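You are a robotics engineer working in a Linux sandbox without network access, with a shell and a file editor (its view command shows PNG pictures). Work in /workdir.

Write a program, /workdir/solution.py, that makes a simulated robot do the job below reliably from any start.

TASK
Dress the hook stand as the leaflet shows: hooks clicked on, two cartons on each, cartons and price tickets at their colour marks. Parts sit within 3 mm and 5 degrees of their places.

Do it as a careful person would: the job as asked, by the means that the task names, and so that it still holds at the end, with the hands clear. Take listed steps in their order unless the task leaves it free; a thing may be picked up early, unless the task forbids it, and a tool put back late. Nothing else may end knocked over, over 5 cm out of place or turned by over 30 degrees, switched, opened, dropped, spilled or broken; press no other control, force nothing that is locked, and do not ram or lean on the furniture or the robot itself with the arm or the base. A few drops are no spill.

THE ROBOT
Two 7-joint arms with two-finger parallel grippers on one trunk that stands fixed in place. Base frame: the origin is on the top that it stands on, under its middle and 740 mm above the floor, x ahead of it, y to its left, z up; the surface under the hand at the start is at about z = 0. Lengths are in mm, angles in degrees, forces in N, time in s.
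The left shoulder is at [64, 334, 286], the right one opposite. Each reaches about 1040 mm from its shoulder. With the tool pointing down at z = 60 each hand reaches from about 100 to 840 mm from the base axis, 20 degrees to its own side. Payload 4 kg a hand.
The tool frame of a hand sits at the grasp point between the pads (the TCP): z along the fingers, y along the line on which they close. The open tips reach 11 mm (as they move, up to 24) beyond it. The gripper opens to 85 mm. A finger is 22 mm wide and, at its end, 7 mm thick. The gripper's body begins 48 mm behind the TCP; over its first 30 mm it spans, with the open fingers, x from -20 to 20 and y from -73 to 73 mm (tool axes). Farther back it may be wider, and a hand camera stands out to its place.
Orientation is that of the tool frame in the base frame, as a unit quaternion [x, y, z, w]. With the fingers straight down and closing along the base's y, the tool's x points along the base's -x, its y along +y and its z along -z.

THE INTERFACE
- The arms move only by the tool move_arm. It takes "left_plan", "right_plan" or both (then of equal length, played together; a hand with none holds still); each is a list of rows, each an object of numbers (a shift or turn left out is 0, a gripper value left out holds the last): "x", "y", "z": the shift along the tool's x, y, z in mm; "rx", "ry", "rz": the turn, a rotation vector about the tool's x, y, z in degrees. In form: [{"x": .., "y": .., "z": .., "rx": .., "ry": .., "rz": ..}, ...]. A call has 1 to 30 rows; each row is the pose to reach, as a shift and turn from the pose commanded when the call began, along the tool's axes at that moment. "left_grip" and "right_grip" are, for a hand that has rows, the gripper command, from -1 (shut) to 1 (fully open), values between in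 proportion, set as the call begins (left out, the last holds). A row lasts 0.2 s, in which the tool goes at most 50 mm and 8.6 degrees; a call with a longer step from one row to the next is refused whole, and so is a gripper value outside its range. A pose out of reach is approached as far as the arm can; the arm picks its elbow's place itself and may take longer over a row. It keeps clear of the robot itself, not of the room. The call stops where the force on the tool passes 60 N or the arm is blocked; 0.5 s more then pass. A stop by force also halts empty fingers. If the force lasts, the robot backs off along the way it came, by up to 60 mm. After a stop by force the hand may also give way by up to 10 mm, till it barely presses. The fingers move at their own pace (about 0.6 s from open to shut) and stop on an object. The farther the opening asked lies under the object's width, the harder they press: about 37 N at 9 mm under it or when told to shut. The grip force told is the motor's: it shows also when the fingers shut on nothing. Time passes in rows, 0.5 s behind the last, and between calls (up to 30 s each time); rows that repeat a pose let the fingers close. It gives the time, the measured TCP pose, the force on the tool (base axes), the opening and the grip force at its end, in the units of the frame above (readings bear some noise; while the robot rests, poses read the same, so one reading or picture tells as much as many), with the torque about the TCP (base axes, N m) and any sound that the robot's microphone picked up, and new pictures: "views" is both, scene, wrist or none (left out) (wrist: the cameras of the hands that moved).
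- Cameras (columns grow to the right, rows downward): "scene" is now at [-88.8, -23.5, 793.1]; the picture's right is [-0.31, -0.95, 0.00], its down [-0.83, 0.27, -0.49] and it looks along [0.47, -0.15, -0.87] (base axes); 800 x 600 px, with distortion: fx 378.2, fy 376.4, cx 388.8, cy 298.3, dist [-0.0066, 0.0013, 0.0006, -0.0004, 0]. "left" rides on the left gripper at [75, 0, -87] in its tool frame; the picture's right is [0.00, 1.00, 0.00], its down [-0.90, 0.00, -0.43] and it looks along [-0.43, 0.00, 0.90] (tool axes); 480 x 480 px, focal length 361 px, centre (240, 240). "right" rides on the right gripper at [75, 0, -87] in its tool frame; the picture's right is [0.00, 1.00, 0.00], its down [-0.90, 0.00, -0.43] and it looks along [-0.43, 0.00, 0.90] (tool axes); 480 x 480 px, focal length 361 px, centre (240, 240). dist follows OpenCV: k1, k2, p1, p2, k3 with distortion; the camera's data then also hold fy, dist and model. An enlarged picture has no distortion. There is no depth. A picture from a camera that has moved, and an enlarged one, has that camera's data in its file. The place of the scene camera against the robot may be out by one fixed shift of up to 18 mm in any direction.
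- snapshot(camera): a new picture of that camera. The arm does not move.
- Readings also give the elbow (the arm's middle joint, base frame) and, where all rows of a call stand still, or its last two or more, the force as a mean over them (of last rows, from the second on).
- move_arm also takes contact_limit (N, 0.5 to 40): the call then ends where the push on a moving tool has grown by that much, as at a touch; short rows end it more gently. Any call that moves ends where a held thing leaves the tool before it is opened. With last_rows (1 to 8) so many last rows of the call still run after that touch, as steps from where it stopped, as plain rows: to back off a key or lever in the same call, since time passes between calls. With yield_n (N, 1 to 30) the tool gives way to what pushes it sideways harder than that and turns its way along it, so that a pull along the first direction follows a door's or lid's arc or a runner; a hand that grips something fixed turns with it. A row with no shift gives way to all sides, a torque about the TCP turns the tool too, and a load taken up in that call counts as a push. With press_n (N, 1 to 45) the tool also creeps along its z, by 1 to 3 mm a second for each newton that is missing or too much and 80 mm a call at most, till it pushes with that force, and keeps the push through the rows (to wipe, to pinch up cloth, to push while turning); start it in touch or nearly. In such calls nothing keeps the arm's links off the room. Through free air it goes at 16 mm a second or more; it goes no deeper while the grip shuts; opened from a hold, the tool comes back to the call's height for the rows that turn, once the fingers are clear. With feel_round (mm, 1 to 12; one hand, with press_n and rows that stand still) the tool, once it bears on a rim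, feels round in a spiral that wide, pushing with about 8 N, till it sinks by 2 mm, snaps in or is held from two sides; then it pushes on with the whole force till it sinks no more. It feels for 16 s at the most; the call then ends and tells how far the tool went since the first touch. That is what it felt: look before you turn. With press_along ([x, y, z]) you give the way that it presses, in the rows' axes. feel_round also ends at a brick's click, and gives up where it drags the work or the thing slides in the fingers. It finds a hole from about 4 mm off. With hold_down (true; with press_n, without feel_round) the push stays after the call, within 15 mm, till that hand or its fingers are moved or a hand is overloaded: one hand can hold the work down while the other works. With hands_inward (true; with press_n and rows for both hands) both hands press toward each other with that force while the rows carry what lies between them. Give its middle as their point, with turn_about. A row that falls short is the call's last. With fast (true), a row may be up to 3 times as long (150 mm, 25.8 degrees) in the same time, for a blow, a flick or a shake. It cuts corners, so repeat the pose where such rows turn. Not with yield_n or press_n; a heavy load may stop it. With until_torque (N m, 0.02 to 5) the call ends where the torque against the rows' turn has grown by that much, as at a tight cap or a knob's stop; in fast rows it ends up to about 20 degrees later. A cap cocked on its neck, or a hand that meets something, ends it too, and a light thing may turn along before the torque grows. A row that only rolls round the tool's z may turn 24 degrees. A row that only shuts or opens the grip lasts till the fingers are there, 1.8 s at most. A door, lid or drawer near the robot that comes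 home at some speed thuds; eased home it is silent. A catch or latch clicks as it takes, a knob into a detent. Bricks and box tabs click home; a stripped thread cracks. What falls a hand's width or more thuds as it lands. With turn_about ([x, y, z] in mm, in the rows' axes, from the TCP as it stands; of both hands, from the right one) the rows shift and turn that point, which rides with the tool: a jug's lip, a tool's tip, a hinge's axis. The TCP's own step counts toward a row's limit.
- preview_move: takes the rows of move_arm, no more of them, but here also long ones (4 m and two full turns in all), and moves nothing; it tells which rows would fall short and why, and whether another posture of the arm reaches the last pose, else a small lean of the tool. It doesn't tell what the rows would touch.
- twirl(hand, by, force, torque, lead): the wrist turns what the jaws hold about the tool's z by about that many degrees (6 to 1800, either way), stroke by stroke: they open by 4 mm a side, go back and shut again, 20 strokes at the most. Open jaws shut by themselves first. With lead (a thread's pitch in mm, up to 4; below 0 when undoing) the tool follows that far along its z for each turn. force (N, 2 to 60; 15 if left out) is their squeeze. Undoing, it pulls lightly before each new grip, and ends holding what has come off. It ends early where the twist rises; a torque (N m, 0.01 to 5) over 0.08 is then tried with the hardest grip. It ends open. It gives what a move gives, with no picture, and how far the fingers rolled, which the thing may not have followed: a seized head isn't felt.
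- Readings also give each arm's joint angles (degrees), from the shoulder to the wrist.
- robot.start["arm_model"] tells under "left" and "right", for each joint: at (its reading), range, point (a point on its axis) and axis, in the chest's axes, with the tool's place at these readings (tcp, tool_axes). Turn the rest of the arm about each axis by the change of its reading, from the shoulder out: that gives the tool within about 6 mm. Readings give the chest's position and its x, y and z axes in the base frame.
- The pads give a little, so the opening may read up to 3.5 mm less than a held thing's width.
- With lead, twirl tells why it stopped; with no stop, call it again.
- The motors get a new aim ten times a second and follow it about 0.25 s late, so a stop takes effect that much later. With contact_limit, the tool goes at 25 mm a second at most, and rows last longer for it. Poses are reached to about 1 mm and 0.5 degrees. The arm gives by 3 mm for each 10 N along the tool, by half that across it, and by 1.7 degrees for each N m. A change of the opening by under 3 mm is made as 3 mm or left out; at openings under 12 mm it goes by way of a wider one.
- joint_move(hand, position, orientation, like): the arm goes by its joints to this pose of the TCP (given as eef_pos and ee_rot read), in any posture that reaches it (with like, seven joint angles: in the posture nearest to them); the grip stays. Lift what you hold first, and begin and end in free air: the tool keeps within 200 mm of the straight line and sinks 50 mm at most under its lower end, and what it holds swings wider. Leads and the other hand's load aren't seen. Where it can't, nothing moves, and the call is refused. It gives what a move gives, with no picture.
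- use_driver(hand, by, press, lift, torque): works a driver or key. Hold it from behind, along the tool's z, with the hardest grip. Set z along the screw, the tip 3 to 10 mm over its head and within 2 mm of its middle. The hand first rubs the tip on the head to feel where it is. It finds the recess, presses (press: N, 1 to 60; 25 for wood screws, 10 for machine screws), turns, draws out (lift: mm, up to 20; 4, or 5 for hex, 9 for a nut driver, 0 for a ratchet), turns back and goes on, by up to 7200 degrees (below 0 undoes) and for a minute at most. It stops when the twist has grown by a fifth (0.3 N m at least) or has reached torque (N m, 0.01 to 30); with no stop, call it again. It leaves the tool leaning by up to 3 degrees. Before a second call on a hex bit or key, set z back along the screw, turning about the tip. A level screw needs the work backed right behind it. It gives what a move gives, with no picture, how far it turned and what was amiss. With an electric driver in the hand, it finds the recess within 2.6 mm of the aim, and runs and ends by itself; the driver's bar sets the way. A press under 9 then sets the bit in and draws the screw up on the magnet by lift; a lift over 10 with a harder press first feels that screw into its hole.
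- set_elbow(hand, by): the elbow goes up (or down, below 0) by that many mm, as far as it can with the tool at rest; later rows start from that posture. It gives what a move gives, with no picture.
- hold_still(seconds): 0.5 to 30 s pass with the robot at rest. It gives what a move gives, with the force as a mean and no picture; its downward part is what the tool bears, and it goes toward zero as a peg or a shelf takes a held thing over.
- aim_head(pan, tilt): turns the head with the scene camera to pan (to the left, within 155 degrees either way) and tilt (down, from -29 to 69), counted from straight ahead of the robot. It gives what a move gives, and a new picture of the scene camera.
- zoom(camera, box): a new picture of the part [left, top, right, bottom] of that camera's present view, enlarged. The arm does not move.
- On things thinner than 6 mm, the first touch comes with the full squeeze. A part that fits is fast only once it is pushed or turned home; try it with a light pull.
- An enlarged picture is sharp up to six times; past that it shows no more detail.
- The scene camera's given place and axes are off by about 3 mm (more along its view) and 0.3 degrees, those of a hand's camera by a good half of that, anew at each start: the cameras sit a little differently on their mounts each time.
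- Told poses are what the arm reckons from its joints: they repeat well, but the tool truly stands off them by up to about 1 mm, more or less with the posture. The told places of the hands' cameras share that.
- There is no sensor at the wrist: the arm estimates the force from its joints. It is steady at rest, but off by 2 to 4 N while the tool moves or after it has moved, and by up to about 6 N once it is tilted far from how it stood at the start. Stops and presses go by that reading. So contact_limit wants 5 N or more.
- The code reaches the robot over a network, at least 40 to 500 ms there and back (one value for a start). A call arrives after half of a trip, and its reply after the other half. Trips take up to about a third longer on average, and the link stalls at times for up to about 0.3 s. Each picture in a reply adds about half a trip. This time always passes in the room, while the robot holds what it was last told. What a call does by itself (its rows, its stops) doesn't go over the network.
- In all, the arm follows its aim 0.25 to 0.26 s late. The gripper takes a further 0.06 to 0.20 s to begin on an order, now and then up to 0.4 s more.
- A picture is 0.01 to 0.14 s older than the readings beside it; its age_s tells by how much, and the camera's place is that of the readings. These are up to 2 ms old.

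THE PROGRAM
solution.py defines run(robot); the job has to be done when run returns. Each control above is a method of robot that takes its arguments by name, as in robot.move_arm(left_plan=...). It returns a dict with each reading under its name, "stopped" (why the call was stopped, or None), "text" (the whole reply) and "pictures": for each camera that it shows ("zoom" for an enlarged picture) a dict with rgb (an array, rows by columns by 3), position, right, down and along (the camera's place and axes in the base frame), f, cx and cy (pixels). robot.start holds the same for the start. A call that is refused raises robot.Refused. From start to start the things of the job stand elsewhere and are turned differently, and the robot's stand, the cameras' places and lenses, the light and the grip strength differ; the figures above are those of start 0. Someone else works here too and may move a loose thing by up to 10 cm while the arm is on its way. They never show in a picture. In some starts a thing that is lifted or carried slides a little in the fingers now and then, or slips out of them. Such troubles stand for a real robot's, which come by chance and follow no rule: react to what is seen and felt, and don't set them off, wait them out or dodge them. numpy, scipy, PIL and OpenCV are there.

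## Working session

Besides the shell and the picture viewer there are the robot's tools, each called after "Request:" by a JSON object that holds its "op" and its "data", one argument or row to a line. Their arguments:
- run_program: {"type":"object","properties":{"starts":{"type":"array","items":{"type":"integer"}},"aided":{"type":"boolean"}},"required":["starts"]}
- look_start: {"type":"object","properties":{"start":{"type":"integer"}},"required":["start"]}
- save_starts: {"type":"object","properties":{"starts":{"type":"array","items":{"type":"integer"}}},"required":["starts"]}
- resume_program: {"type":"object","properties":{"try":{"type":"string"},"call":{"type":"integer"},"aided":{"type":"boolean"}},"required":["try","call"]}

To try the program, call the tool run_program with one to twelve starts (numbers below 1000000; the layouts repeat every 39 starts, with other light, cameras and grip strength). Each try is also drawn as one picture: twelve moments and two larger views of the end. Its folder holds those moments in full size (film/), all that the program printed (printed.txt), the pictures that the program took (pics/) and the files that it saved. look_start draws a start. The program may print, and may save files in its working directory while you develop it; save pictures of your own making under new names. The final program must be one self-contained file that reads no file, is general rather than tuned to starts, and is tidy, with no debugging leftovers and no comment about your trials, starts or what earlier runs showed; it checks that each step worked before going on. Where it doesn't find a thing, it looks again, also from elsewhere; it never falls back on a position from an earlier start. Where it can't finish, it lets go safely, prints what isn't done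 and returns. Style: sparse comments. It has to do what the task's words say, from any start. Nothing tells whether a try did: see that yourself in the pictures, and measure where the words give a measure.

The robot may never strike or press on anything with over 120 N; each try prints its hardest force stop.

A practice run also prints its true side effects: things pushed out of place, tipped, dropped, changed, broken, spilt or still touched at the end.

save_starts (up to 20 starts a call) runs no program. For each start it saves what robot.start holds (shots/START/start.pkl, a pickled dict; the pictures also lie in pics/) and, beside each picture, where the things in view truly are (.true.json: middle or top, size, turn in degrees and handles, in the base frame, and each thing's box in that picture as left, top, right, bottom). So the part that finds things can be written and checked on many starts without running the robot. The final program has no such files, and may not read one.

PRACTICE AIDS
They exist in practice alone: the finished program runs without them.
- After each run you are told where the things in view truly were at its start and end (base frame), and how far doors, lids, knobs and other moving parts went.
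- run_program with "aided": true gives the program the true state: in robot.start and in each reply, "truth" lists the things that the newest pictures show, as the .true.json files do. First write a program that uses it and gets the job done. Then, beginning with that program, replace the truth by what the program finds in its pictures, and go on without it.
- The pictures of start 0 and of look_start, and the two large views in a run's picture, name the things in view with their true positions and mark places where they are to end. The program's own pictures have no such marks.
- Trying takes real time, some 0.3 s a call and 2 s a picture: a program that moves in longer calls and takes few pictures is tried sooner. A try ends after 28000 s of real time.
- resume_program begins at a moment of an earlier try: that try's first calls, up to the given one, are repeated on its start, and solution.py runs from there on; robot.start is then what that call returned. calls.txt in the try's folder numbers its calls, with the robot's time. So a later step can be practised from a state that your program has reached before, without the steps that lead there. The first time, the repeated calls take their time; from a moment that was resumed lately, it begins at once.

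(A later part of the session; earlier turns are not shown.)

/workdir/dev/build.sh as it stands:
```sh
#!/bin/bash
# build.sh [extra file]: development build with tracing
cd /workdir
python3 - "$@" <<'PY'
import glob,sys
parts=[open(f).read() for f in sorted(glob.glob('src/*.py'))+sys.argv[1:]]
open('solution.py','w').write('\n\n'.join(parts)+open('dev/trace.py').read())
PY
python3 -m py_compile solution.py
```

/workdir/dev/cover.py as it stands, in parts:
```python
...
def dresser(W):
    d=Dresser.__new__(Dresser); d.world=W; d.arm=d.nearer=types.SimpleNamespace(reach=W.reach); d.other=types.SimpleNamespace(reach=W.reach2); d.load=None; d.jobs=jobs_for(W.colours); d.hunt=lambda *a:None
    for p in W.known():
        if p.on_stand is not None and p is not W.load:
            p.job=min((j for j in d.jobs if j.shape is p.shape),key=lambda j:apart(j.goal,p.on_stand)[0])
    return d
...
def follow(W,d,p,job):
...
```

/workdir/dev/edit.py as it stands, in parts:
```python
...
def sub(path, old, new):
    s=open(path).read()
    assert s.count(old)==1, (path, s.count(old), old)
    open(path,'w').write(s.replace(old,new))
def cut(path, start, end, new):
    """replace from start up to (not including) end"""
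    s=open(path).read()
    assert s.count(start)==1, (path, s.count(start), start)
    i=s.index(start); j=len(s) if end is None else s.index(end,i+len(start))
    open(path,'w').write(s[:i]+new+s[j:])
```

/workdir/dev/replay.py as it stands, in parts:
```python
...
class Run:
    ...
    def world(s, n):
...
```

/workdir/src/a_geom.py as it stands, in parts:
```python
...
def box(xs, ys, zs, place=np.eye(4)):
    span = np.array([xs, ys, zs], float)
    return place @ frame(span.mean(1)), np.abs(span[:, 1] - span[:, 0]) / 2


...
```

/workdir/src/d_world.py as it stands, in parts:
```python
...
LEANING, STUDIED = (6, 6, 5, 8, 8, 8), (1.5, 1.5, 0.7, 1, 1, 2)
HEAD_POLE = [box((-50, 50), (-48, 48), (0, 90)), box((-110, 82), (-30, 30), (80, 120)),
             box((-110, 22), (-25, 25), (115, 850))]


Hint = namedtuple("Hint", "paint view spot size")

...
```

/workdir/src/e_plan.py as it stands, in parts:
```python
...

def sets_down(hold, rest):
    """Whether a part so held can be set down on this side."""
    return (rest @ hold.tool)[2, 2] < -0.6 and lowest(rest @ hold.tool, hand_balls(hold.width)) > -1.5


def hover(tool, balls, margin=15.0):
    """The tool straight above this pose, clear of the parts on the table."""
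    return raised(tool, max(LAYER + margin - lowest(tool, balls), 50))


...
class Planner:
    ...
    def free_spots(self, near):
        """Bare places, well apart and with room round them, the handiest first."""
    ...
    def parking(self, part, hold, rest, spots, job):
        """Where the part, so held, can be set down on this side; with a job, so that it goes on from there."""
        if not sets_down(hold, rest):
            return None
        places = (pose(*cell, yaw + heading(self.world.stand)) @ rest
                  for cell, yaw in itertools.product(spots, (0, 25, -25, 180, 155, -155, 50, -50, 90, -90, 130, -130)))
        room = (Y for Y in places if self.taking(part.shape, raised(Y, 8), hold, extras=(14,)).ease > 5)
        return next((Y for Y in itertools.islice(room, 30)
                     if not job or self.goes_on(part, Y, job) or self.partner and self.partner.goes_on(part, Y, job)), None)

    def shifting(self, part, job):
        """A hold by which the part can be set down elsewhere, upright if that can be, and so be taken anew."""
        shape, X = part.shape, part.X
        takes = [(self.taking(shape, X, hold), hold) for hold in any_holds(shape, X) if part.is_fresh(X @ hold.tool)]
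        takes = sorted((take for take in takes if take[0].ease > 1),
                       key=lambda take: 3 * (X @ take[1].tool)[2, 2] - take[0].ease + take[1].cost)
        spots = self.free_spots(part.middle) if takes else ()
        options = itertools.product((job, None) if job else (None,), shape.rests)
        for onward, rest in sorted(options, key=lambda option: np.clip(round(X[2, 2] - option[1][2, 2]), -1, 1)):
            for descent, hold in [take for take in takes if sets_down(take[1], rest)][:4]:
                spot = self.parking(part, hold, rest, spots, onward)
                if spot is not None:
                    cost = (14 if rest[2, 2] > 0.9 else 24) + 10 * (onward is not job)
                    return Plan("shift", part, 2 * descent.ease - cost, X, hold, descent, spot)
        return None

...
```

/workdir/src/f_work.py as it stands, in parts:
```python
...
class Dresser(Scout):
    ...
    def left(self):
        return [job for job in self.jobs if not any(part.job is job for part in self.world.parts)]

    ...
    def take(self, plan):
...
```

View /tmp/m.png

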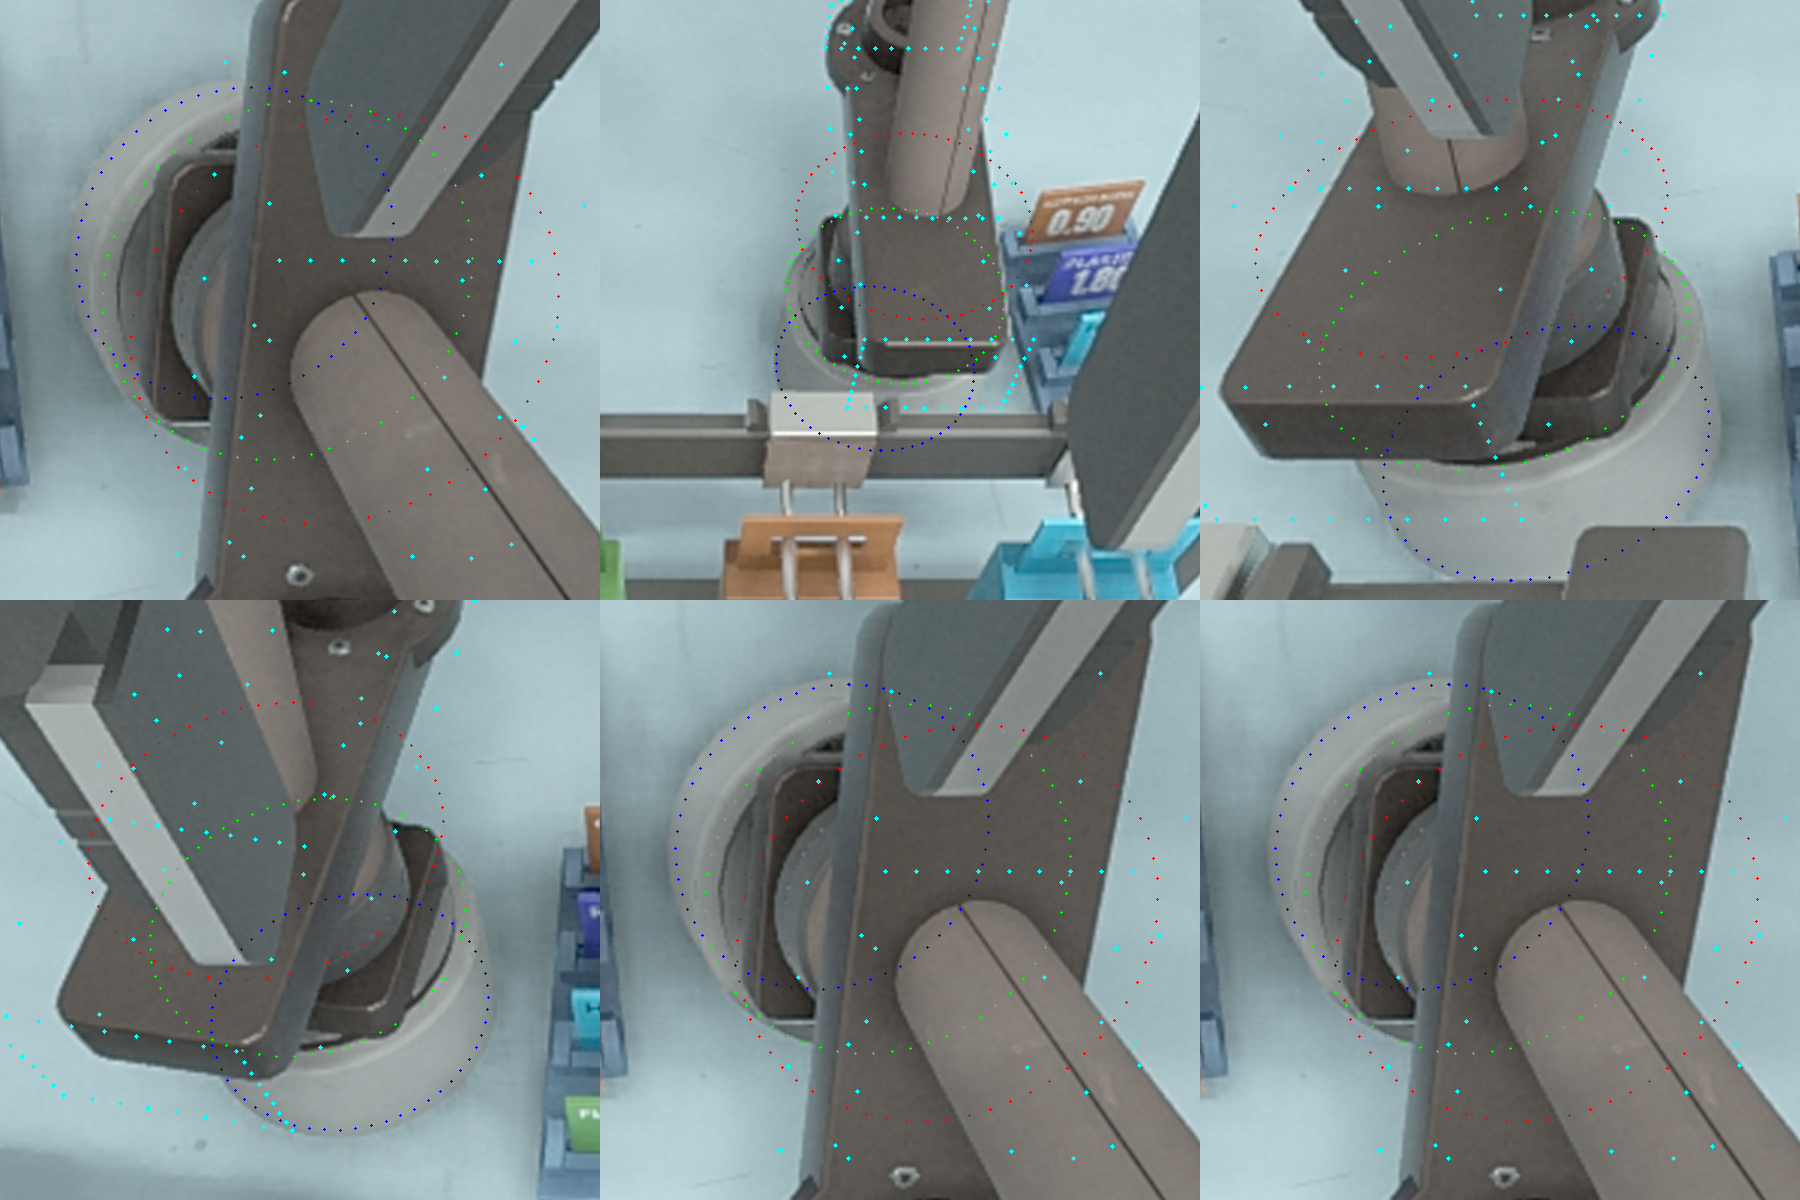

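```bash
cd /workdir && export OMP_NUM_THREADS=1 && cat dev/edit.py && python3 - <<'EOF'
import sys; sys.path.insert(0,'dev')
from edit import *
sub(D,"""HEAD_POLE = [box((-50, 50), (-48, 48), (0, 90)), box((-110, 82), (-30, 30), (80, 120)),
             box((-110, 22), (-25, 25), (115, 850))]


Hint =""","""HEAD_POLE = [box((-50, 50), (-50, 50), (0, 42)), box((-38, 38), (-37, 37), (40, 68)), box((-33, 33), (-32, 32), (60, 100)),
             box((-110, 82), (-30, 30), (90, 120)), box((-110, 22), (-25, 25), (115, 850))]
Hint =""")
EOF
cat > /tmp/t26b.py <<'EOF'
import sys,time; sys.path.insert(0,'/workdir/dev')
from cover import *
r=Run('031_start26')
W=r.world(374); d=dresser(W)
for job in d.left():
    p=[q for q in W.parts if q.shape is job.shape and q.paint==job.paint][0]
    if p.X is None: continue
    t=time.process_time()
    print(job.name, follow(d.world,d,p,job), round(time.process_time()-t))
    p.job=job; p.on_stand=job.goal; p.X=W.stand@job.goal
EOF
head -20 dev/lib.py; python3 /tmp/t26b.py; python3 /tmp/t26.py blue red
```

```text
A,B,C,D,E,F=['/workdir/src/'+n+'.py' for n in ('a_geom','b_sight','c_arm','d_world','e_plan','f_work')]
def sub(path, old, new):
    s=open(path).read()
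    assert s.count(old)==1, (path, s.count(old), old)
    open(path,'w').write(s.replace(old,new))
def cut(path, start, end, new):
    """replace from start up to (not including) end"""
    s=open(path).read()
    assert s.count(start)==1, (path, s.count(start), start)
    i=s.index(start); j=len(s) if end is None else s.index(end,i+len(start))
    open(path,'w').write(s[:i]+new+s[j:])
"""Loads the program's parts into one namespace, and saved pictures / truth."""
import glob, json, pickle, sys, os
import numpy as np, cv2
def source():
    return '\n\n'.join(open(f).read() for f in sorted(glob.glob('/workdir/src/*.py')))
for _f in sorted(glob.glob('/workdir/src/*.py')):
    exec(compile(open(_f).read(), _f, 'exec'), globals())
def picture(path):
    path = path[:-4] if path.endswith('.png') else path
    c = json.load(open(path + '.json'))
    for k in ('position', 'right', 'down', 'along'): c[k] = np.array(c[k], float)
    c['rgb'] = cv2.imread(path + '.png')[:, :, ::-1].copy()
    return c
def start(n): return pickle.load(open(f'/workdir/shots/{n}/start.pkl', 'rb'))
NAMES = {'plaster': 'red', 'floss': 'green', 'bud': 'blue', 'hair tie': 'yellow'}
def truth_pose(t):
    c = t['centre']
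    if 'hook' in t['name'] and 'stand' not in t['name']:
        return 'hook', 'metal', pose(c[0], c[1], 0.6, t['yaw'] - 90) @ pose(-40, 0, 0, pitch=5)
    for k in ('carton', 'ticket'):
red ticket ['fit24'] 0
green ticket ['shift2', 'fit24'] 2
blue ticket ['fit15'] 4
yellow ticket ['fit22'] 0
[[-175.0, 175.0], [-126.0, 126.0], [-175.0, 175.0], [2.0, 145.0], [-175.0, 175.0], [-117.0, 117.0], [-175.0, 175.0]] 420.828860702305 314.4023536807573 309.5000161550884
blue idle False
[0.0, -60.0] [136.0, 65.0, 0.0, 81.0, 44.0, 83.0, -153.0] [6.3] ([(-38.5, [-1675.0, 0.0, 950.0])], -41)
[-180.0, 60.0] [136.0, 65.0, 0.0, 81.0, 44.0, 83.0, 27.0] [14.] ([(-38.5, [-1675.0, 0.0, 950.0])], -41)
[0.0, -50.0] [133.0, 59.0, 0.0, 87.0, 41.0, 74.0, -151.0] [7.6] ([(-6.4, [-1675.0, 0.0, 950.0]), (-6.2, [-14.0, 0.0, 105.0])], -9)
[-180.0, 50.0] [133.0, 59.0, 0.0, 87.0, 41.0, 74.0, 29.0] [16.8] ([(-6.4, [-1675.0, 0.0, 950.0]), (-6.2, [-14.0, 0.0, 105.0])], -9)
[0.0, -40.0] [130.0, 53.0, 0.0, 92.0, 37.0, 64.0, -146.0] [9.8] ([(-8.5, [-14.0, 0.0, 105.0]), (-2.5, [-44.0, 0.0, 482.0])], 14)
[-180.0, 40.0] [130.0, 53.0, 0.0, 92.0, 37.0, 64.0, 34.0] [20.4] ([(-8.5, [-14.0, 0.0, 105.0]), (-2.5, [-44.0, 0.0, 482.0])], 14)
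[0.0, -30.0] [125.0, 47.0, 0.0, 97.0, 33.0, 55.0, -140.0] [13.] ([(-8.2, [-14.0, 0.0, 105.0]), (-2.9, [-44.0, 0.0, 482.0])], -14)
[-180.0, 30.0] [125.0, 47.0, 0.0, 97.0, 33.0, 55.0, 40.0] [25.] ([(-8.2, [-14.0, 0.0, 105.0]), (-2.9, [-44.0, 0.0, 482.0])], -14)
[0.0, -20.0] [119.0, 43.0, 0.0, 101.0, 25.0, 47.0, -130.0] [17.9] ([(-5.7, [-14.0, 0.0, 105.0]), (-1.2, [-44.0, 0.0, 482.0])], -35)
[-180.0, 20.0] [119.0, 43.0, 0.0, 101.0, 25.0, 47.0, 50.0] [30.5] ([(-5.7, [-14.0, 0.0, 105.0]), (-1.2, [-44.0, 0.0, 482.0])], -35)
[0.0, -10.0] [113.0, 40.0, 0.0, 104.0, 15.0, 40.0, -116.0] [24.9] ([(-2.7, [-14.0, 0.0, 105.0]), (1.0, [-44.0, 0.0, 482.0])], -71)
[-180.0, 10.0] [113.0, 40.0, 0.0, 104.0, 15.0, 40.0, 64.0] [26.] ([(-2.7, [-14.0, 0.0, 105.0]), (1.0, [-44.0, 0.0, 482.0])], -71)
[0.0, 0.0] [106.0, 39.0, 0.0, 106.0, -0.0, 36.0, -97.0] [22.] ([(-0.5, [-14.0, 0.0, 105.0])], -65)
[-180.0, 0.0] [106.0, 39.0, 0.0, 106.0, -0.0, 36.0, 83.0] [22.] ([(-0.5, [-14.0, 0.0, 105.0])], -65)
[0.0, 10.0] [99.0, 39.0, 0.0, 107.0, -18.0, 36.0, -76.0] [22.] ([(1.6, [-14.0, 0.0, 105.0])], -56)
[-180.0, -10.0] [99.0, 39.0, 0.0, 107.0, -18.0, 36.0, 104.0] [22.] ([(1.6, [-14.0, 0.0, 105.0])], -56)
[0.0, 20.0] [92.0, 41.0, 0.0, 106.0, -32.0, 40.0, -57.0] [26.] ([], -23)
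[-180.0, -20.0] [92.0, 41.0, 0.0, 106.0, -32.0, 40.0, 123.0] [21.6] ([], -23)
[0.0, 30.0] [85.0, 44.0, 0.0, 105.0, -42.0, 47.0, -43.0] [32.7] ([], 12)
[-180.0, -30.0] [85.0, 44.0, 0.0, 105.0, -42.0, 47.0, 137.0] [14.5] ([], 12)
[0.0, 40.0] [80.0, 49.0, 0.0, 103.0, -49.0, 55.0, -33.0] [40.8] ([], 44)
[-180.0, -40.0] [80.0, 49.0, 0.0, 103.0, -49.0, 55.0, 147.0] [9.6] ([], 44)
[0.0, 50.0] [75.0, 55.0, 0.0, 99.0, -52.0, 63.0, -26.0] [40.7] ([], 32)
[-180.0, -50.0] [75.0, 55.0, 0.0, 99.0, -52.0, 63.0, 154.0] [6.2] ([], 32)
[0.0, 60.0] [72.0, 61.0, 0.0, 95.0, -55.0, 72.0, -22.0] [38.7] ([(-2.4, [155.0, 81.0, 95.0]), (-2.0, [43.0, 114.0, 4.0])], 23)
[-180.0, -60.0] [72.0, 61.0, 0.0, 95.0, -55.0, 72.0, 158.0] [3.9] ([(-11.1, [43.0, 114.0, 27.0]), (-2.4, [155.0, 81.0, 95.0])], 23)
blue idle True
[0.0, -60.0] [146.0, 61.0, 0.0, 97.0, 22.0, 80.0, -171.0] [-2.3] ([(-38.5, [-1675.0, 0.0, 950.0])], -41)
[-180.0, 60.0] [146.0, 61.0, 0.0, 97.0, 22.0, 80.0, 9.0] [4.2] ([(-38.5, [-1675.0, 0.0, 950.0])], -41)
[0.0, -50.0] [144.0, 53.0, 0.0, 105.0, 22.0, 70.0, -169.0] [-1.7] ([(-6.4, [-1675.0, 0.0, 950.0]), (-6.2, [-14.0, 0.0, 105.0])], -9)
[-180.0, 50.0] [144.0, 53.0, 0.0, 105.0, 22.0, 70.0, 11.0] [6.] ([(-6.4, [-1675.0, 0.0, 950.0]), (-6.2, [-14.0, 0.0, 105.0])], -9)
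[0.0, -40.0] [142.0, 46.0, 0.0, 112.0, 22.0, 60.0, -168.0] [-0.8] ([(-8.5, [-14.0, 0.0, 105.0]), (-2.5, [-44.0, 0.0, 482.0])], 31)
[-180.0, 40.0] [142.0, 46.0, 0.0, 112.0, 22.0, 60.0, 12.0] [8.5] ([(-8.5, [-14.0, 0.0, 105.0]), (-2.5, [-44.0, 0.0, 482.0])], 31)
[0.0, -30.0] [138.0, 39.0, 0.0, 119.0, 21.0, 49.0, -165.0] [0.7] ([(-8.2, [-14.0, 0.0, 105.0]), (-2.9, [-44.0, 0.0, 482.0])], 60)
[-180.0, 30.0] [138.0, 39.0, 0.0, 119.0, 21.0, 49.0, 15.0] [11.9] ([(-8.2, [-14.0, 0.0, 105.0]), (-2.9, [-44.0, 0.0, 482.0])], 60)
[0.0, -20.0] [133.0, 33.0, 0.0, 126.0, 20.0, 37.0, -160.0] [3.1] ([(-5.7, [-14.0, 0.0, 105.0]), (-1.2, [-44.0, 0.0, 482.0])], 35)
[-180.0, 20.0] [133.0, 33.0, 0.0, 126.0, 20.0, 37.0, 20.0] [16.7] ([(-5.7, [-14.0, 0.0, 105.0]), (-1.2, [-44.0, 0.0, 482.0])], 35)
[0.0, -10.0] [127.0, 29.0, 0.0, 133.0, 16.0, 26.0, -150.0] [7.9] ([(-2.7, [-14.0, 0.0, 105.0]), (1.0, [-44.0, 0.0, 482.0])], 16)
[-180.0, 10.0] [127.0, 29.0, 0.0, 133.0, 16.0, 26.0, 30.0] [11.7] ([(-2.7, [-14.0, 0.0, 105.0]), (1.0, [-44.0, 0.0, 482.0])], 16)
[0.0, 0.0] [118.0, 26.0, 0.0, 140.0, -1.0, 14.0, -126.0] [0.3] ([(-0.5, [-14.0, 0.0, 105.0])], 24)
[-180.0, 0.0] [118.0, 26.0, 0.0, 140.0, -1.0, 14.0, 54.0] [0.3] ([(-0.5, [-14.0, 0.0, 105.0])], 24)
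[0.0, 10.0] [107.0, 26.0, 0.0, 145.0, -62.0, 10.0, -54.0] [-5.] ([(1.6, [-14.0, 0.0, 105.0])], 32)
[-180.0, -10.0] [107.0, 26.0, 0.0, 145.0, -62.0, 10.0, 126.0] [-5.] ([(1.6, [-14.0, 0.0, 105.0])], 32)
[0.0, 20.0] [94.0, 29.0, 0.0, 149.0, -96.0, 20.0, -6.0] [-14.7] ([], 43)
[-180.0, -20.0] [94.0, 29.0, 0.0, 149.0, -96.0, 20.0, 174.0] [-14.7] ([], 43)
[0.0, 30.0] [80.0, 35.0, 0.0, 151.0, -99.0, 31.0, 12.0] [-19.1] ([], 53)
[-180.0, -30.0] [80.0, 35.0, 0.0, 151.0, -99.0, 31.0, -168.0] [-19.1] ([], 53)
[0.0, 40.0] [68.0, 44.0, 0.0, 150.0, -93.0, 39.0, 22.0] [-17.3] ([], 60)
[-180.0, -40.0] [68.0, 44.0, 0.0, 150.0, -93.0, 39.0, -158.0] [-17.3] ([], 60)
[0.0, 50.0] [58.0, 53.0, 0.0, 147.0, -84.0, 45.0, 26.0] [-9.7] ([], 32)
[-180.0, -50.0] [58.0, 53.0, 0.0, 147.0, -84.0, 45.0, -154.0] [-9.7] ([], 32)
[0.0, 60.0] [51.0, 62.0, 0.0, 142.0, -75.0, 51.0, 27.0] [2.3] ([(-2.4, [155.0, 81.0, 95.0]), (-2.0, [43.0, 114.0, 4.0])], 23)
[-180.0, -60.0] [51.0, 62.0, 0.0, 142.0, -75.0, 51.0, -153.0] [2.3] ([(-11.1, [43.0, 114.0, 27.0]), (-2.4, [155.0, 81.0, 95.0])], 23)
red idle False
[0.0, -60.0] [133.0, 63.0, 0.0, 87.0, 47.0, 79.0, -155.0] [5.6] ([(-4.9, [-14.0, 0.0, 105.0]), (-0.7, [-1675.0, 0.0, 950.0])], -3)
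[-180.0, 60.0] [133.0, 63.0, 0.0, 87.0, 47.0, 79.0, 25.0] [17.1] ([(-4.9, [-14.0, 0.0, 105.0]), (-0.7, [-1675.0, 0.0, 950.0])], -3)
[0.0, -50.0] [130.0, 57.0, 0.0, 92.0, 44.0, 70.0, -151.0] [7.4] ([(-4.7, [-14.0, 0.0, 105.0])], 16)
[-180.0, 50.0] [130.0, 57.0, 0.0, 92.0, 44.0, 70.0, 29.0] [20.1] ([(-4.7, [-14.0, 0.0, 105.0])], 16)
[0.0, -40.0] [126.0, 51.0, 0.0, 96.0, 41.0, 61.0, -146.0] [10.] ([(-3.0, [-14.0, 0.0, 105.0])], -4)
[-180.0, 40.0] [126.0, 51.0, 0.0, 96.0, 41.0, 61.0, 34.0] [24.1] ([(-3.0, [-14.0, 0.0, 105.0])], -4)
[0.0, -30.0] [121.0, 46.0, 0.0, 100.0, 36.0, 52.0, -138.0] [13.8] ([(-1.0, [-14.0, 0.0, 105.0])], -39)
[-180.0, 30.0] [121.0, 46.0, 0.0, 100.0, 36.0, 52.0, 42.0] [29.1] ([(-1.0, [-14.0, 0.0, 105.0])], -39)
[0.0, -20.0] [115.0, 42.0, 0.0, 103.0, 28.0, 44.0, -127.0] [19.4] ([(1.5, [-14.0, 0.0, 105.0])], -63)
[-180.0, 20.0] [115.0, 42.0, 0.0, 103.0, 28.0, 44.0, 53.0] [30.3] ([(1.5, [-14.0, 0.0, 105.0])], -63)
[0.0, -10.0] [108.0, 39.0, 0.0, 105.0, 15.0, 38.0, -111.0] [24.5] ([], -65)
[-180.0, 10.0] [108.0, 39.0, 0.0, 105.0, 15.0, 38.0, 69.0] [24.5] ([], -65)
[0.0, 0.0] [101.0, 38.0, 0.0, 106.0, -1.0, 36.0, -91.0] [22.] ([], -59)
[-180.0, 0.0] [101.0, 38.0, 0.0, 106.0, -1.0, 36.0, 89.0] [22.] ([], -59)
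[0.0, 10.0] [94.0, 39.0, 0.0, 106.0, -17.0, 38.0, -71.0] [23.6] ([], -37)
[-180.0, -10.0] [94.0, 39.0, 0.0, 106.0, -17.0, 38.0, 109.0] [23.6] ([], -37)
[0.0, 20.0] [87.0, 41.0, 0.0, 104.0, -30.0, 43.0, -54.0] [28.8] ([], 4)
[-180.0, -20.0] [87.0, 41.0, 0.0, 104.0, -30.0, 43.0, 126.0] [20.] ([], 4)
[0.0, 30.0] [81.0, 45.0, 0.0, 102.0, -39.0, 50.0, -42.0] [36.1] ([], 35)
[-180.0, -30.0] [81.0, 45.0, 0.0, 102.0, -39.0, 50.0, 138.0] [14.] ([], 35)
[0.0, 40.0] [76.0, 50.0, 0.0, 99.0, -44.0, 59.0, -34.0] [40.5] ([], 60)
[-180.0, -40.0] [76.0, 50.0, 0.0, 99.0, -44.0, 59.0, 146.0] [9.8] ([], 60)
[0.0, 50.0] [72.0, 56.0, 0.0, 95.0, -48.0, 67.0, -28.0] [38.4] ([(-2.2, [155.0, 81.0, 95.0])], 53)
[-180.0, -50.0] [72.0, 56.0, 0.0, 95.0, -48.0, 67.0, 152.0] [6.9] ([], 53)
[0.0, 60.0] [69.0, 63.0, 0.0, 90.0, -50.0, 76.0, -24.0] [36.1] ([(-5.4, [155.0, 81.0, 95.0])], 58)
[-180.0, -60.0] [69.0, 63.0, 0.0, 90.0, -50.0, 76.0, 156.0] [4.9] ([], 58)
red idle True
[0.0, -60.0] [143.0, 59.0, 0.0, 104.0, 24.0, 75.0, -172.0] [-3.1] ([(-4.9, [-14.0, 0.0, 105.0]), (-0.7, [-1675.0, 0.0, 950.0])], -3)
[-180.0, 60.0] [143.0, 59.0, 0.0, 104.0, 24.0, 75.0, 8.0] [6.5] ([(-4.9, [-14.0, 0.0, 105.0]), (-0.7, [-1675.0, 0.0, 950.0])], -3)
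[0.0, -50.0] [141.0, 51.0, 0.0, 111.0, 24.0, 65.0, -171.0] [-2.4] ([(-4.7, [-14.0, 0.0, 105.0])], 29)
[-180.0, 50.0] [141.0, 51.0, 0.0, 111.0, 24.0, 65.0, 9.0] [8.5] ([(-4.7, [-14.0, 0.0, 105.0])], 29)
[0.0, -40.0] [139.0, 44.0, 0.0, 118.0, 24.0, 55.0, -169.0] [-1.4] ([(-3.0, [-14.0, 0.0, 105.0])], 60)
[-180.0, 40.0] [139.0, 44.0, 0.0, 118.0, 24.0, 55.0, 11.0] [11.4] ([(-3.0, [-14.0, 0.0, 105.0])], 60)
[0.0, -30.0] [135.0, 38.0, 0.0, 125.0, 25.0, 45.0, -166.0] [0.2] ([(-1.0, [-14.0, 0.0, 105.0])], 43)
[-180.0, 30.0] [135.0, 38.0, 0.0, 125.0, 25.0, 45.0, 14.0] [15.4] ([(-1.0, [-14.0, 0.0, 105.0])], 43)
[0.0, -20.0] [129.0, 32.0, 0.0, 132.0, 24.0, 34.0, -160.0] [2.9] ([(1.5, [-14.0, 0.0, 105.0])], 18)
[-180.0, 20.0] [129.0, 32.0, 0.0, 132.0, 24.0, 34.0, 20.0] [19.8] ([(1.5, [-14.0, 0.0, 105.0])], 18)
[0.0, -10.0] [121.0, 27.0, 0.0, 138.0, 20.0, 22.0, -149.0] [8.4] ([], 22)
[-180.0, 10.0] [121.0, 27.0, 0.0, 138.0, 20.0, 22.0, 31.0] [8.4] ([], 22)
[0.0, 0.0] [111.0, 24.0, 0.0, 144.0, -1.0, 12.0, -119.0] [-2.2] ([], 32)
[-180.0, 0.0] [111.0, 24.0, 0.0, 144.0, -1.0, 12.0, 61.0] [-2.2] ([], 32)
[0.0, 10.0] [98.0, 25.0, 0.0, 148.0, -67.0, 11.0, -41.0] [-12.2] ([], 41)
[-180.0, -10.0] [98.0, 25.0, 0.0, 148.0, -67.0, 11.0, 139.0] [-12.2] ([], 41)
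[0.0, 20.0] [84.0, 28.0, 0.0, 150.0, -90.0, 20.0, -3.0] [-18.6] ([], 60)
[-180.0, -20.0] [84.0, 28.0, 0.0, 150.0, -90.0, 20.0, 177.0] [-18.6] ([], 60)
[0.0, 30.0] [70.0, 35.0, 0.0, 151.0, -89.0, 30.0, 12.0] [-19.3] ([], 60)
[-180.0, -30.0] [70.0, 35.0, 0.0, 151.0, -89.0, 30.0, -168.0] [-19.3] ([], 60)
[0.0, 40.0] [58.0, 43.0, 0.0, 149.0, -82.0, 37.0, 18.0] [-14.1] ([], 60)
[-180.0, -40.0] [58.0, 43.0, 0.0, 149.0, -82.0, 37.0, -162.0] [-14.1] ([], 60)
[0.0, 50.0] [49.0, 52.0, 0.0, 145.0, -73.0, 44.0, 21.0] [-4.2] ([(-2.2, [155.0, 81.0, 95.0])], 53)
[-180.0, -50.0] [49.0, 52.0, 0.0, 145.0, -73.0, 44.0, -159.0] [-4.2] ([], 53)
[0.0, 60.0] [43.0, 60.0, 0.0, 139.0, -65.0, 50.0, 21.0] [9.] ([(-5.4, [155.0, 81.0, 95.0])], 58)
[-180.0, -60.0] [43.0, 60.0, 0.0, 139.0, -65.0, 50.0, -159.0] [3.3] ([], 58)
```

```bash
cd /workdir && grep -n -B12 -A14 "no room to set" runs/031_start32/trace.txt | cut -c1-190 | head -90; grep -h -A8 "plan shift metal" runs/0{29,30,31}*/trace.txt | grep -E "plan shift|load" | grep -A1 -E "\[(-)?90.0, " | cut -c1-170 | head -40
```

```text
139-[129  252.7] stand [307.0, -249.7, -0.4, 0.1, -0.0, 0.0] [  0.89 274.     0.94] 0 0.0
140-[129  252.7]   examine hook at the yellow mark [-0.0, -0.6, 1.1, -0.6, -0.0, -0.4] [  0.96 120.     0.82] 1
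141-[130  255.3]   ! stopped in row 3 (right hand): the force on the tool changed by as much as was asked; the commanded pose now lies on the row's line, as far along as t ['heard: snap']
142-[130  255.3]   press [-0.4, 0.0, -0.7, 0.4, 0.2, -0.3] [0.9 0.3 2.6] ['thud', 'snap']
143-[132  257.6] ===== hook at the blue mark
144-[132  257.6] plan shift metal [397.9, -518.5, 15.3, -24.7, 4.0, 89.9] -1.5 [90.0, 52.0, 180.0] (36.3, 2) [360.2, -516.5, 0.6, -49.9, 5.0, -0.0]
145-[137  265.6] travel 1 [386.4, -552.0, 137.6, 62.1, -38.0, -174.6] [3.6 0.3] [-70.  41. -20.  97. -20.  67. 128.]
146-[137  265.6]   part [397.6, -518.5, 15.2, -24.2, 4.0, 90.6] [  0.9  112.     0.72] 0.7
147-[139  271.8]   gap 14.8 25.9 [2.5 0.3]
148-[141  274.6]   load False [0.6, -0.9, -1.4, -0.1, -0.3, 10.4] [  0.98 126.     0.89] 1
149-[143  278.8] travel 1 [380.5, -502.5, 177.1, 50.4, 61.8, -168.2] [1.5 0.3] [-1. 51.  1. 87. 33. 97. 32.]
150-[143  278.8]   load False [0.0, -3.1, 0.8, -0.1, -1.0, -0.1] [  0.99 126.     0.76] 1
151:[143  278.8] TROUBLE there is no room to set the part down
152-[146  284.5] travel 1 [353.1, -563.8, 173.1, 89.8, -27.4, -175.8] [2.5 0.4] [-65.  36. -23.  92.  -4.  76. 135.]
153-[146  284.5]   load False [0.1, 2.2, -1.4, 0.0, 0.2, 1.5] [  0.98 126.     0.84] 1
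154-[151  291.9] ===== hook at the blue mark
155-[151  291.9] plan shift metal [350.1, -530.1, 15.5, 0.1, 4.0, 90.0] -1.2 [90.0, 52.0, 180.0] (36.3, 2) [360.2, -516.5, 0.6, -49.9, 5.0, -0.0]
156-[154  295.5] travel 1 [350.0, -563.3, 140.8, 86.5, -38.1, -174.6] [2.  0.5] [-63.  45. -15.  88. -11.  81. 142.]
157-[154  295.5]   part [351.7, -534.3, 15.3, 2.3, 3.4, 90.8] [  0.85 110.     0.71] 5.3
158-[157  302.8]   gap 14.8 25.9 [0.8 0.4]
159-[159  305.5]   load False [0.5, 0.7, -1.7, -0.0, 0.1, 1.4] [  0.94 129.     0.8 ] 1
160-[161  309.5] travel 1 [375.0, -506.4, 169.4, 46.6, 53.0, -171.7] [2.  0.2] [ 1. 45.  7. 91. 28. 88. 36.]
161-[161  309.5]   load False [-0.0, 1.9, 0.3, -0.1, -0.2, 8.2] [  0.98 127.     0.74] 1
162:[161  309.5] TROUBLE there is no room to set the part down
163-[164  315.0] travel 1 [351.2, -564.4, 166.0, 87.9, -28.2, -175.3] [1.4 0.2] [-60.  36. -14.  92.  -8.  76. 140.]
164-[164  315.0]   load False [-0.0, -2.3, -1.4, 0.0, 0.2, 2.2] [  0.98 127.     0.85] 1
165-[169  322.1] ===== hook at the blue mark
166-[169  322.1] plan shift metal [350.1, -530.1, 15.5, 0.1, 4.0, 90.0] -1.2 [90.0, 52.0, 180.0] (36.3, 2) [360.2, -516.5, 0.6, -49.9, 5.0, -0.0]
167-[171  324.6] travel 1 [351.6, -564.5, 139.3, 86.9, -38.2, -174.7] [1.  0.3] [-63.  45. -15.  88. -11.  81. 143.]
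168-[171  324.6]   part [351.9, -532.8, 15.6, -0.8, 4.0, 90.0] [  0.69 100.     0.6 ] 4.5
169-[174  331.9]   gap 14.4 26.0 [2.  0.5]
170-[176  334.7]   load False [0.7, -1.4, 1.0, -0.2, -0.6, 9.6] [  0.98 125.     0.84] 1
171-[178  338.9] travel 1 [379.8, -502.1, 175.2, 49.9, 61.2, -168.7] [1.5 0.2] [ 4. 50.  8. 87. 30. 94. 35.]
172-[178  338.9]   load False [0.1, -3.9, 0.8, -0.1, -0.7, -0.6] [  1.  125.    0.8] 1
173:[178  338.9] TROUBLE there is no room to set the part down
174-[181  344.6] travel 1 [351.9, -561.0, 173.6, 89.1, -28.8, -175.4] [1.3 0.3] [-60.  36. -15.  92.  -8.  78. 140.]
175-[181  344.6]   load False [0.0, 3.4, -1.2, -0.0, 0.1, 2.1] [  0.98 125.     0.82] 1
176-[186  351.9] ===== hook at the blue mark
177-[186  351.9] plan shift metal [350.1, -530.1, 15.5, 0.1, 4.0, 90.0] -1.9 [-90.0, -52.0, 180.0] (36.3, 2) [360.2, -516.5, 0.6, -49.9, 5.0, -0.0]
178-[187  351.9]   preview right hand would fall short: row 23, 24 (row 23: joint 6, 7 at its end (1 is at the shoulder); short by 5.0 mm and 69.0 degrees; another posture of the arm reaches
179-[192  362.0] travel 2 [350.4, -563.2, 141.1, -92.8, 38.0, 174.7] [1.9 0.4] [-42.  44.  20.  88. -28.  88. -19.]
180-[192  362.0]   part [351.6, -532.9, 15.0, 1.8, 3.9, 90.0] [  0.73 163.     0.83] 3.9
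181-[195  369.5]   gap 14.4 25.7 [0.6 0.2]
182-[197  372.2]   load False [-0.9, 0.2, 0.2, 0.1, -0.4, 0.4] [  0.99 101.     0.8 ] 1
183-[200  377.9] travel 1 [373.2, -509.3, 167.3, -133.1, -51.9, 171.3] [2.1 0.2] [   9.   46.   22.   92.   20.   83. -135.]
184-[200  377.9]   load False [0.2, -0.7, -1.1, 0.4, -0.4, -0.4] [  1.   101.     0.79] 1
185-[205  385.4] plan fit metal [360.2, -516.5, 0.6, -49.9, 5.0, -0.0] 24.0 [0.0, 20.0, 180.0] (52, 2) None
186-[207  389.4] travel 1 [366.8, -524.3, 137.8, -50.0, 25.0, 179.9] [1.5 0. ] [-45.  37. -12.  94.   0.  74. -16.]
187-[207  389.4]   part [364.0, -518.0, 0.6, -50.1, 5.1, -0.2] [  0.79 100.     0.76] 4.2
[161  290.5] plan shift metal [250.8, -689.3, 15.6, 90.7, 4.0, 90.2] -5.3 [90.0, 52.0, 180.0] (36.3, 2) [290.8, -659.9, 0.6, -179.8, 5.0, 0.0]
[170  308.9]   load False [-1.1, -0.8, -1.8, 0.1, 0.0, 5.7] [  0.92 135.     0.8 ] 1
--
[171  295.0] plan shift metal [327.7, -246.7, 28.0, -72.7, 4.9, 92.0] -9.6 [-90.0, 56.0, 0.0] (36.3, 4) [411.3, -16.4, 15.5, -154.9, 4.0, 90.0]
[179  313.1]   load False [-0.7, -0.3, -0.7, 1.6, -0.4, -1.1] [  1.   131.     0.68] 1
--
[218  378.4] plan shift metal [410.4, -16.4, 15.5, -154.1, 4.0, 89.9] -1.0 [90.0, 52.0, 180.0] (36.3, 2) [407.9, -7.0, 0.6, -154.9, 5.0, 0.0]
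[227  396.4]   load False [-1.0, -0.3, -2.2, -0.1, -0.5, 11.7] [  0.98 122.     0.82] 1
--
[237  413.6] plan shift metal [411.3, -16.4, 15.5, -154.9, 4.0, 90.0] -1.2 [90.0, 52.0, 180.0] (36.3, 2) [407.9, -7.0, 0.6, -154.9, 5.0, 0.0]
[244  426.4]   load False [-1.0, -0.8, 0.1, 0.1, 0.1, 11.0] [  0.98 126.     0.83] 1
--
[254  444.0] plan shift metal [411.3, -16.4, 15.5, -154.9, 4.0, 90.0] -1.2 [90.0, 52.0, 180.0] (36.3, 2) [407.9, -7.0, 0.6, -154.9, 5.0, 0.0]
[261  456.8]   load False [-0.9, -1.4, 0.3, -0.1, -0.5, 11.0] [  0.98 123.     0.85] 1
--
[271  474.2] plan shift metal [411.3, -16.4, 15.5, -154.9, 4.0, 90.0] -1.2 [90.0, 52.0, 180.0] (36.3, 2) [407.9, -7.0, 0.6, -154.9, 5.0, 0.0]
[278  486.9]   load False [-0.9, -0.9, -2.1, -0.1, -0.4, 11.4] [  0.98 126.     0.82] 1
--
[288  504.2] plan shift metal [411.3, -16.4, 15.5, -154.9, 4.0, 90.0] -1.2 [90.0, 52.0, 180.0] (36.3, 2) [407.9, -7.0, 0.6, -154.9, 5.0, 0.0]
[295  516.9]   load False [-0.9, -1.6, -1.3, -0.1, -0.4, 9.5] [  0.98 126.     0.74] 1
--
[305  534.0] plan shift metal [411.3, -16.4, 15.5, -154.9, 4.0, 90.0] -1.2 [90.0, 52.0, 180.0] (36.3, 2) [407.9, -7.0, 0.6, -154.9, 5.0, 0.0]
[312  547.2]   load False [-0.8, -0.0, 2.5, -0.0, -0.3, 10.2] [  0.98 122.     0.8 ] 1
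--
[322  564.1] plan shift metal [411.3, -16.4, 15.5, -154.9, 4.0, 90.0] -1.2 [90.0, 52.0, 180.0] (36.3, 2) [407.9, -7.0, 0.6, -154.9, 5.0, 0.0]
[329  576.6]   load False [-0.7, -0.6, -1.8, -0.0, -0.2, 11.6] [  0.98 122.     0.8 ] 1
--
[340  594.7] plan shift metal [411.3, -16.4, 15.5, -154.9, 4.0, 90.0] -1.2 [90.0, 52.0, 180.0] (36.3, 2) [407.9, -7.0, 0.6, -154.9, 5.0, 0.0]
[347  607.3]   load False [-0.8, 0.5, -1.4, -0.0, -0.2, 11.5] [  0.98 122.     0.79] 1
--
[357  624.7] plan shift metal [411.3, -16.4, 15.5, -154.9, 4.0, 90.0] -1.2 [90.0, 52.0, 180.0] (36.3, 2) [407.9, -7.0, 0.6, -154.9, 5.0, 0.0]
[364  637.3]   load False [-0.6, -0.3, -1.1, -0.1, -0.5, 11.6] [  0.98 122.     0.81] 1
--
[374  654.6] plan shift metal [411.3, -16.4, 15.5, -154.9, 4.0, 90.0] -1.2 [90.0, 52.0, 180.0] (36.3, 2) [407.9, -7.0, 0.6, -154.9, 5.0, 0.0]
[381  667.3]   load False [-0.7, -0.2, -1.7, -0.1, -0.6, 11.9] [  0.98 122.     0.83] 1
--
[392  685.8] plan shift metal [411.3, -16.4, 15.5, -154.9, 4.0, 90.0] -1.2 [90.0, 52.0, 180.0] (36.3, 2) [407.9, -7.0, 0.6, -154.9, 5.0, 0.0]
[399  698.6]   load False [-0.8, -0.2, -1.9, 0.1, 0.0, 10.4] [  0.98 128.     0.75] 1
--
[409  715.5] plan shift metal [411.3, -16.4, 15.5, -154.9, 4.0, 90.0] -1.2 [90.0, 52.0, 180.0] (36.3, 2) [407.9, -7.0, 0.6, -154.9, 5.0, 0.0]
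```

```bash
cd /workdir && export OMP_NUM_THREADS=1 && python3 - <<'EOF'
import sys; sys.path.insert(0,'dev')
from edit import *
sub(E,'''def sets_down(hold, rest):
    """Whether a part so held can be set down on this side."""
    return (rest @ hold.tool)[2, 2] < -0.6 and''','''def sets_down(hold, rest, steep=0.6):
    """Whether a part so held can be set down on this side."""
    return (rest @ hold.tool)[2, 2] < -steep and''')
sub(E,'''        if not sets_down(hold, rest):
            return None''','''        if not sets_down(hold, rest, 0.4):
            return None''')
cut(E,'''        takes = sorted((take for take in takes if take[0].ease > 1),''','''                spot = self.parking(part, hold, rest, spots, onward)''',
'''        takes = [take for take in takes if take[0].ease > 1]
        spots = self.free_spots(part.middle) if takes else ()
        options = itertools.product((job, None) if job else (None,), shape.rests)
        for onward, rest in sorted(options, key=lambda option: np.clip(round(X[2, 2] - option[1][2, 2]), -1, 1)):
            fit_for_it = sorted((take for take in takes if sets_down(take[1], rest)), key=functools.partial(awkward, X, rest))
            for descent, hold in fit_for_it[:4]:
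''')
sub(E,'''def hover(tool, balls''','''def awkward(X, rest, take):
    """How poor a hold is for taking a part from X and setting it down on that side."""
    descent, hold = take
    return 7 * max((X @ hold.tool)[2, 2], (rest @ hold.tool)[2, 2]) - descent.ease + hold.cost


def hover(tool, balls''')
EOF
sed -i 's/fit_for_it/suited/g' src/e_plan.py
cat dev/drop.py dev/at_stand.py dev/buildh.sh dev/builds.sh dev/buildr.sh
ONLY=hook python3 dev/cover.py 100 14 025_start3 025_start13 025_start23
```

```text
# ---- test harness: the fingers let go at random moments of a carry
import os as _os
_RATE, _SALT = __RATE__, __SALT__
_H = {}
_init0 = Dresser.__init__
def _init(self, robot):
    _H['d'] = self; _H['rng'] = np.random.default_rng(int(abs(robot.start['left_eef_pos'][0]) * 10) + _SALT); _H['grip'] = 1.0
    _init0(self, robot)
Dresser.__init__ = _init
_call0 = Arm.call
def _call(self, control, **a):
    d = _H.get('d'); key = self.side + '_plan'; gk = self.side + '_grip'
    if control != 'move_arm': return _call0(self, control, **a)
    _H['grip'] = a.get(gk, _H['grip'])
    load = getattr(d, 'load', None)
    if load is not _H.get('load'):
        _H['load'] = load; _H['due'] = self.reply['clock'] + _H['rng'].uniform(0.7, 6) if load is not None and _H['rng'].random() < _RATE[3] else 1e9
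    if load is None or gk in a or not self.holding() or self.tool[2, 3] < 70 and len(a[key]) < 4: return _call0(self, control, **a)
    rows = a[key]; rate = _RATE[[HOOK, CARTON, TICKET].index(load.shape)] * (3 if 'contact_limit' in a else 1)
    hit = np.flatnonzero((_H['rng'].random(len(rows)) < rate) | (self.reply['clock'] + 0.4 + 0.2 * np.arange(len(rows)) > _H['due']))
    if not len(hit): return _call0(self, control, **a)
    _H['due'] = 1e9; k = int(hit[0]); Ms = [twist(np.array([r[n] for n in ('x', 'y', 'z', 'rx', 'ry', 'rz')])) for r in rows]
    extra = {n: v for n, v in a.items() if n == 'contact_limit'}
    if k:
        _call0(self, control, **{key: rows[:k]}, **extra)
        if self.reply['stopped']: return
    base = Ms[k - 1] if k else np.eye(4)
    def row(M): return dict(zip(('x', 'y', 'z', 'rx', 'ry', 'rz'), map(float, [*M[:3, 3], *Rotation.from_matrix(M[:3, :3]).as_rotvec(degrees=True)])))
    note('HARNESS drop', load.paint, six(self.tool @ d.in_hand), 'stand', six(inv(d.world.stand) @ self.tool @ d.in_hand))
    _call0(self, control, **{key: [row(inv(base) @ M) for M in Ms[k:k + 3]], gk: min(1.0, 2 * (self.gap + 7) / 85 - 1)}, **extra)
    _call0(self, control, **{key: [row(np.eye(4))] * 2, gk: _H['grip']})
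    self.reply = dict(self.reply, stopped='the held thing left the tool')
Arm.call = _call
_do0, _left0, _fails, _skipped = Dresser.do, Dresser.left, Counter(), set()
def _do(self, job):
    try:
        return _do0(self, job)
    except Trouble as t:
        _fails[job.name] += 'left the tool' not in str(t)
        if _fails[job.name] >= 4:
            note('HARNESS skip', job.name); _skipped.add(job.name)
            _skipped.update(j.name for j in self.jobs if job.step < j.step < 3 and j.goal[1, 3] == job.goal[1, 3])
        raise
Dresser.do = _do
Dresser.left = lambda self: [j for j in _left0(self) if j.name not in _skipped]
# ---- test harness: lets parts fall at the stand
_rng, _had = np.random.default_rng(__SALT__), set()
def _fall(self, where):
    note("HARNESS drop", where, self.load.paint)
    self.arm.fingers(self.arm.gap + 10)
    self.arm.fingers(0.0)
    raise Trouble("harness")
def _approach(self, job):
    global _rng
    if not _had: _rng = np.random.default_rng(__SALT__ + int(abs(self.world.stand[0, 3]) * 10))
    when = None if job.name in _had or _rng.random() > __P__[job.step] else _rng.choice(["gate", "gate", "half", "near"])
    _had.add(job.name)
    if when:
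        gate = self.planner().gate(job, inv(self.in_hand))
        self.travel(gate)
        if when != "gate":
            self.work(between(gate, self.bring(job.near), 0.5 if when == "half" else 1.0), step=25)
        _fall(self, when)
    _approach0(self, job)
_approach0, Dresser.approach = Dresser.approach, _approach
#!/bin/bash
# buildh.sh "(hook,carton,ticket rates)" SALT
cd /workdir; sed -e "s/__RATE__/$1/; s/__SALT__/$2/" dev/drop.py > /tmp/drop_h.py; dev/build.sh /tmp/drop_h.py
#!/bin/bash
# builds.sh "(P hook, back, front, ticket)" SALT
cd /workdir; sed -e "s/__P__/$1/; s/__SALT__/$2/g" dev/at_stand.py > /tmp/x_at.py; dev/build.sh /tmp/x_at.py
#!/bin/bash
# buildr.sh RUN N [extra.py]: development build that goes on from call N of RUN
cd /workdir; dev/build.sh $3; sed -e "s/__RUN__/$1/; s/__N__/$2/" dev/resume.py >> solution.py; python3 -m py_compile solution.py
107 025_start23 128 hook at the green mark [190.6, -175.0, 0.7, -97.6, 5.0, 0.0] edge 54 ['fit24'] 0
108 025_start3 44 hook at the red mark [139.8, -5.7, 40.9, -152.8, 13.0, 180.0] edge 106 ['shift-20', 'shift-1', 'fit24'] 5
112 025_start13 78 hook at the yellow mark [-39.1, 91.3, 12.4, -1.4, 5.0, 0.0] edge 285 ['shift-9', 'fit24'] 7
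```

```bash
cd /workdir && cat > dev/swap.py <<'EOF'
# ---- test harness: prefers the farther arm for some jobs
_do1, _S = Dresser.do, {}
def _do_swap(self, job):
    if not _S: _S.update(near=self.nearer, far=self.other, names=[])
    if job.name not in _S['names']: _S['names'].append(job.name)
    if abs(self.world.stand[0, 3] - 155) > 8 or abs(self.world.stand[1, 3] + 98) > 8:
        self.nearer = _S['far'] if len(_S['names']) in (2, 7, 11, 14, 16) else _S['near']
    return _do1(self, job)
Dresser.do = _do_swap
EOF
dev/build.sh dev/swap.py
```

```text
(no output)
```

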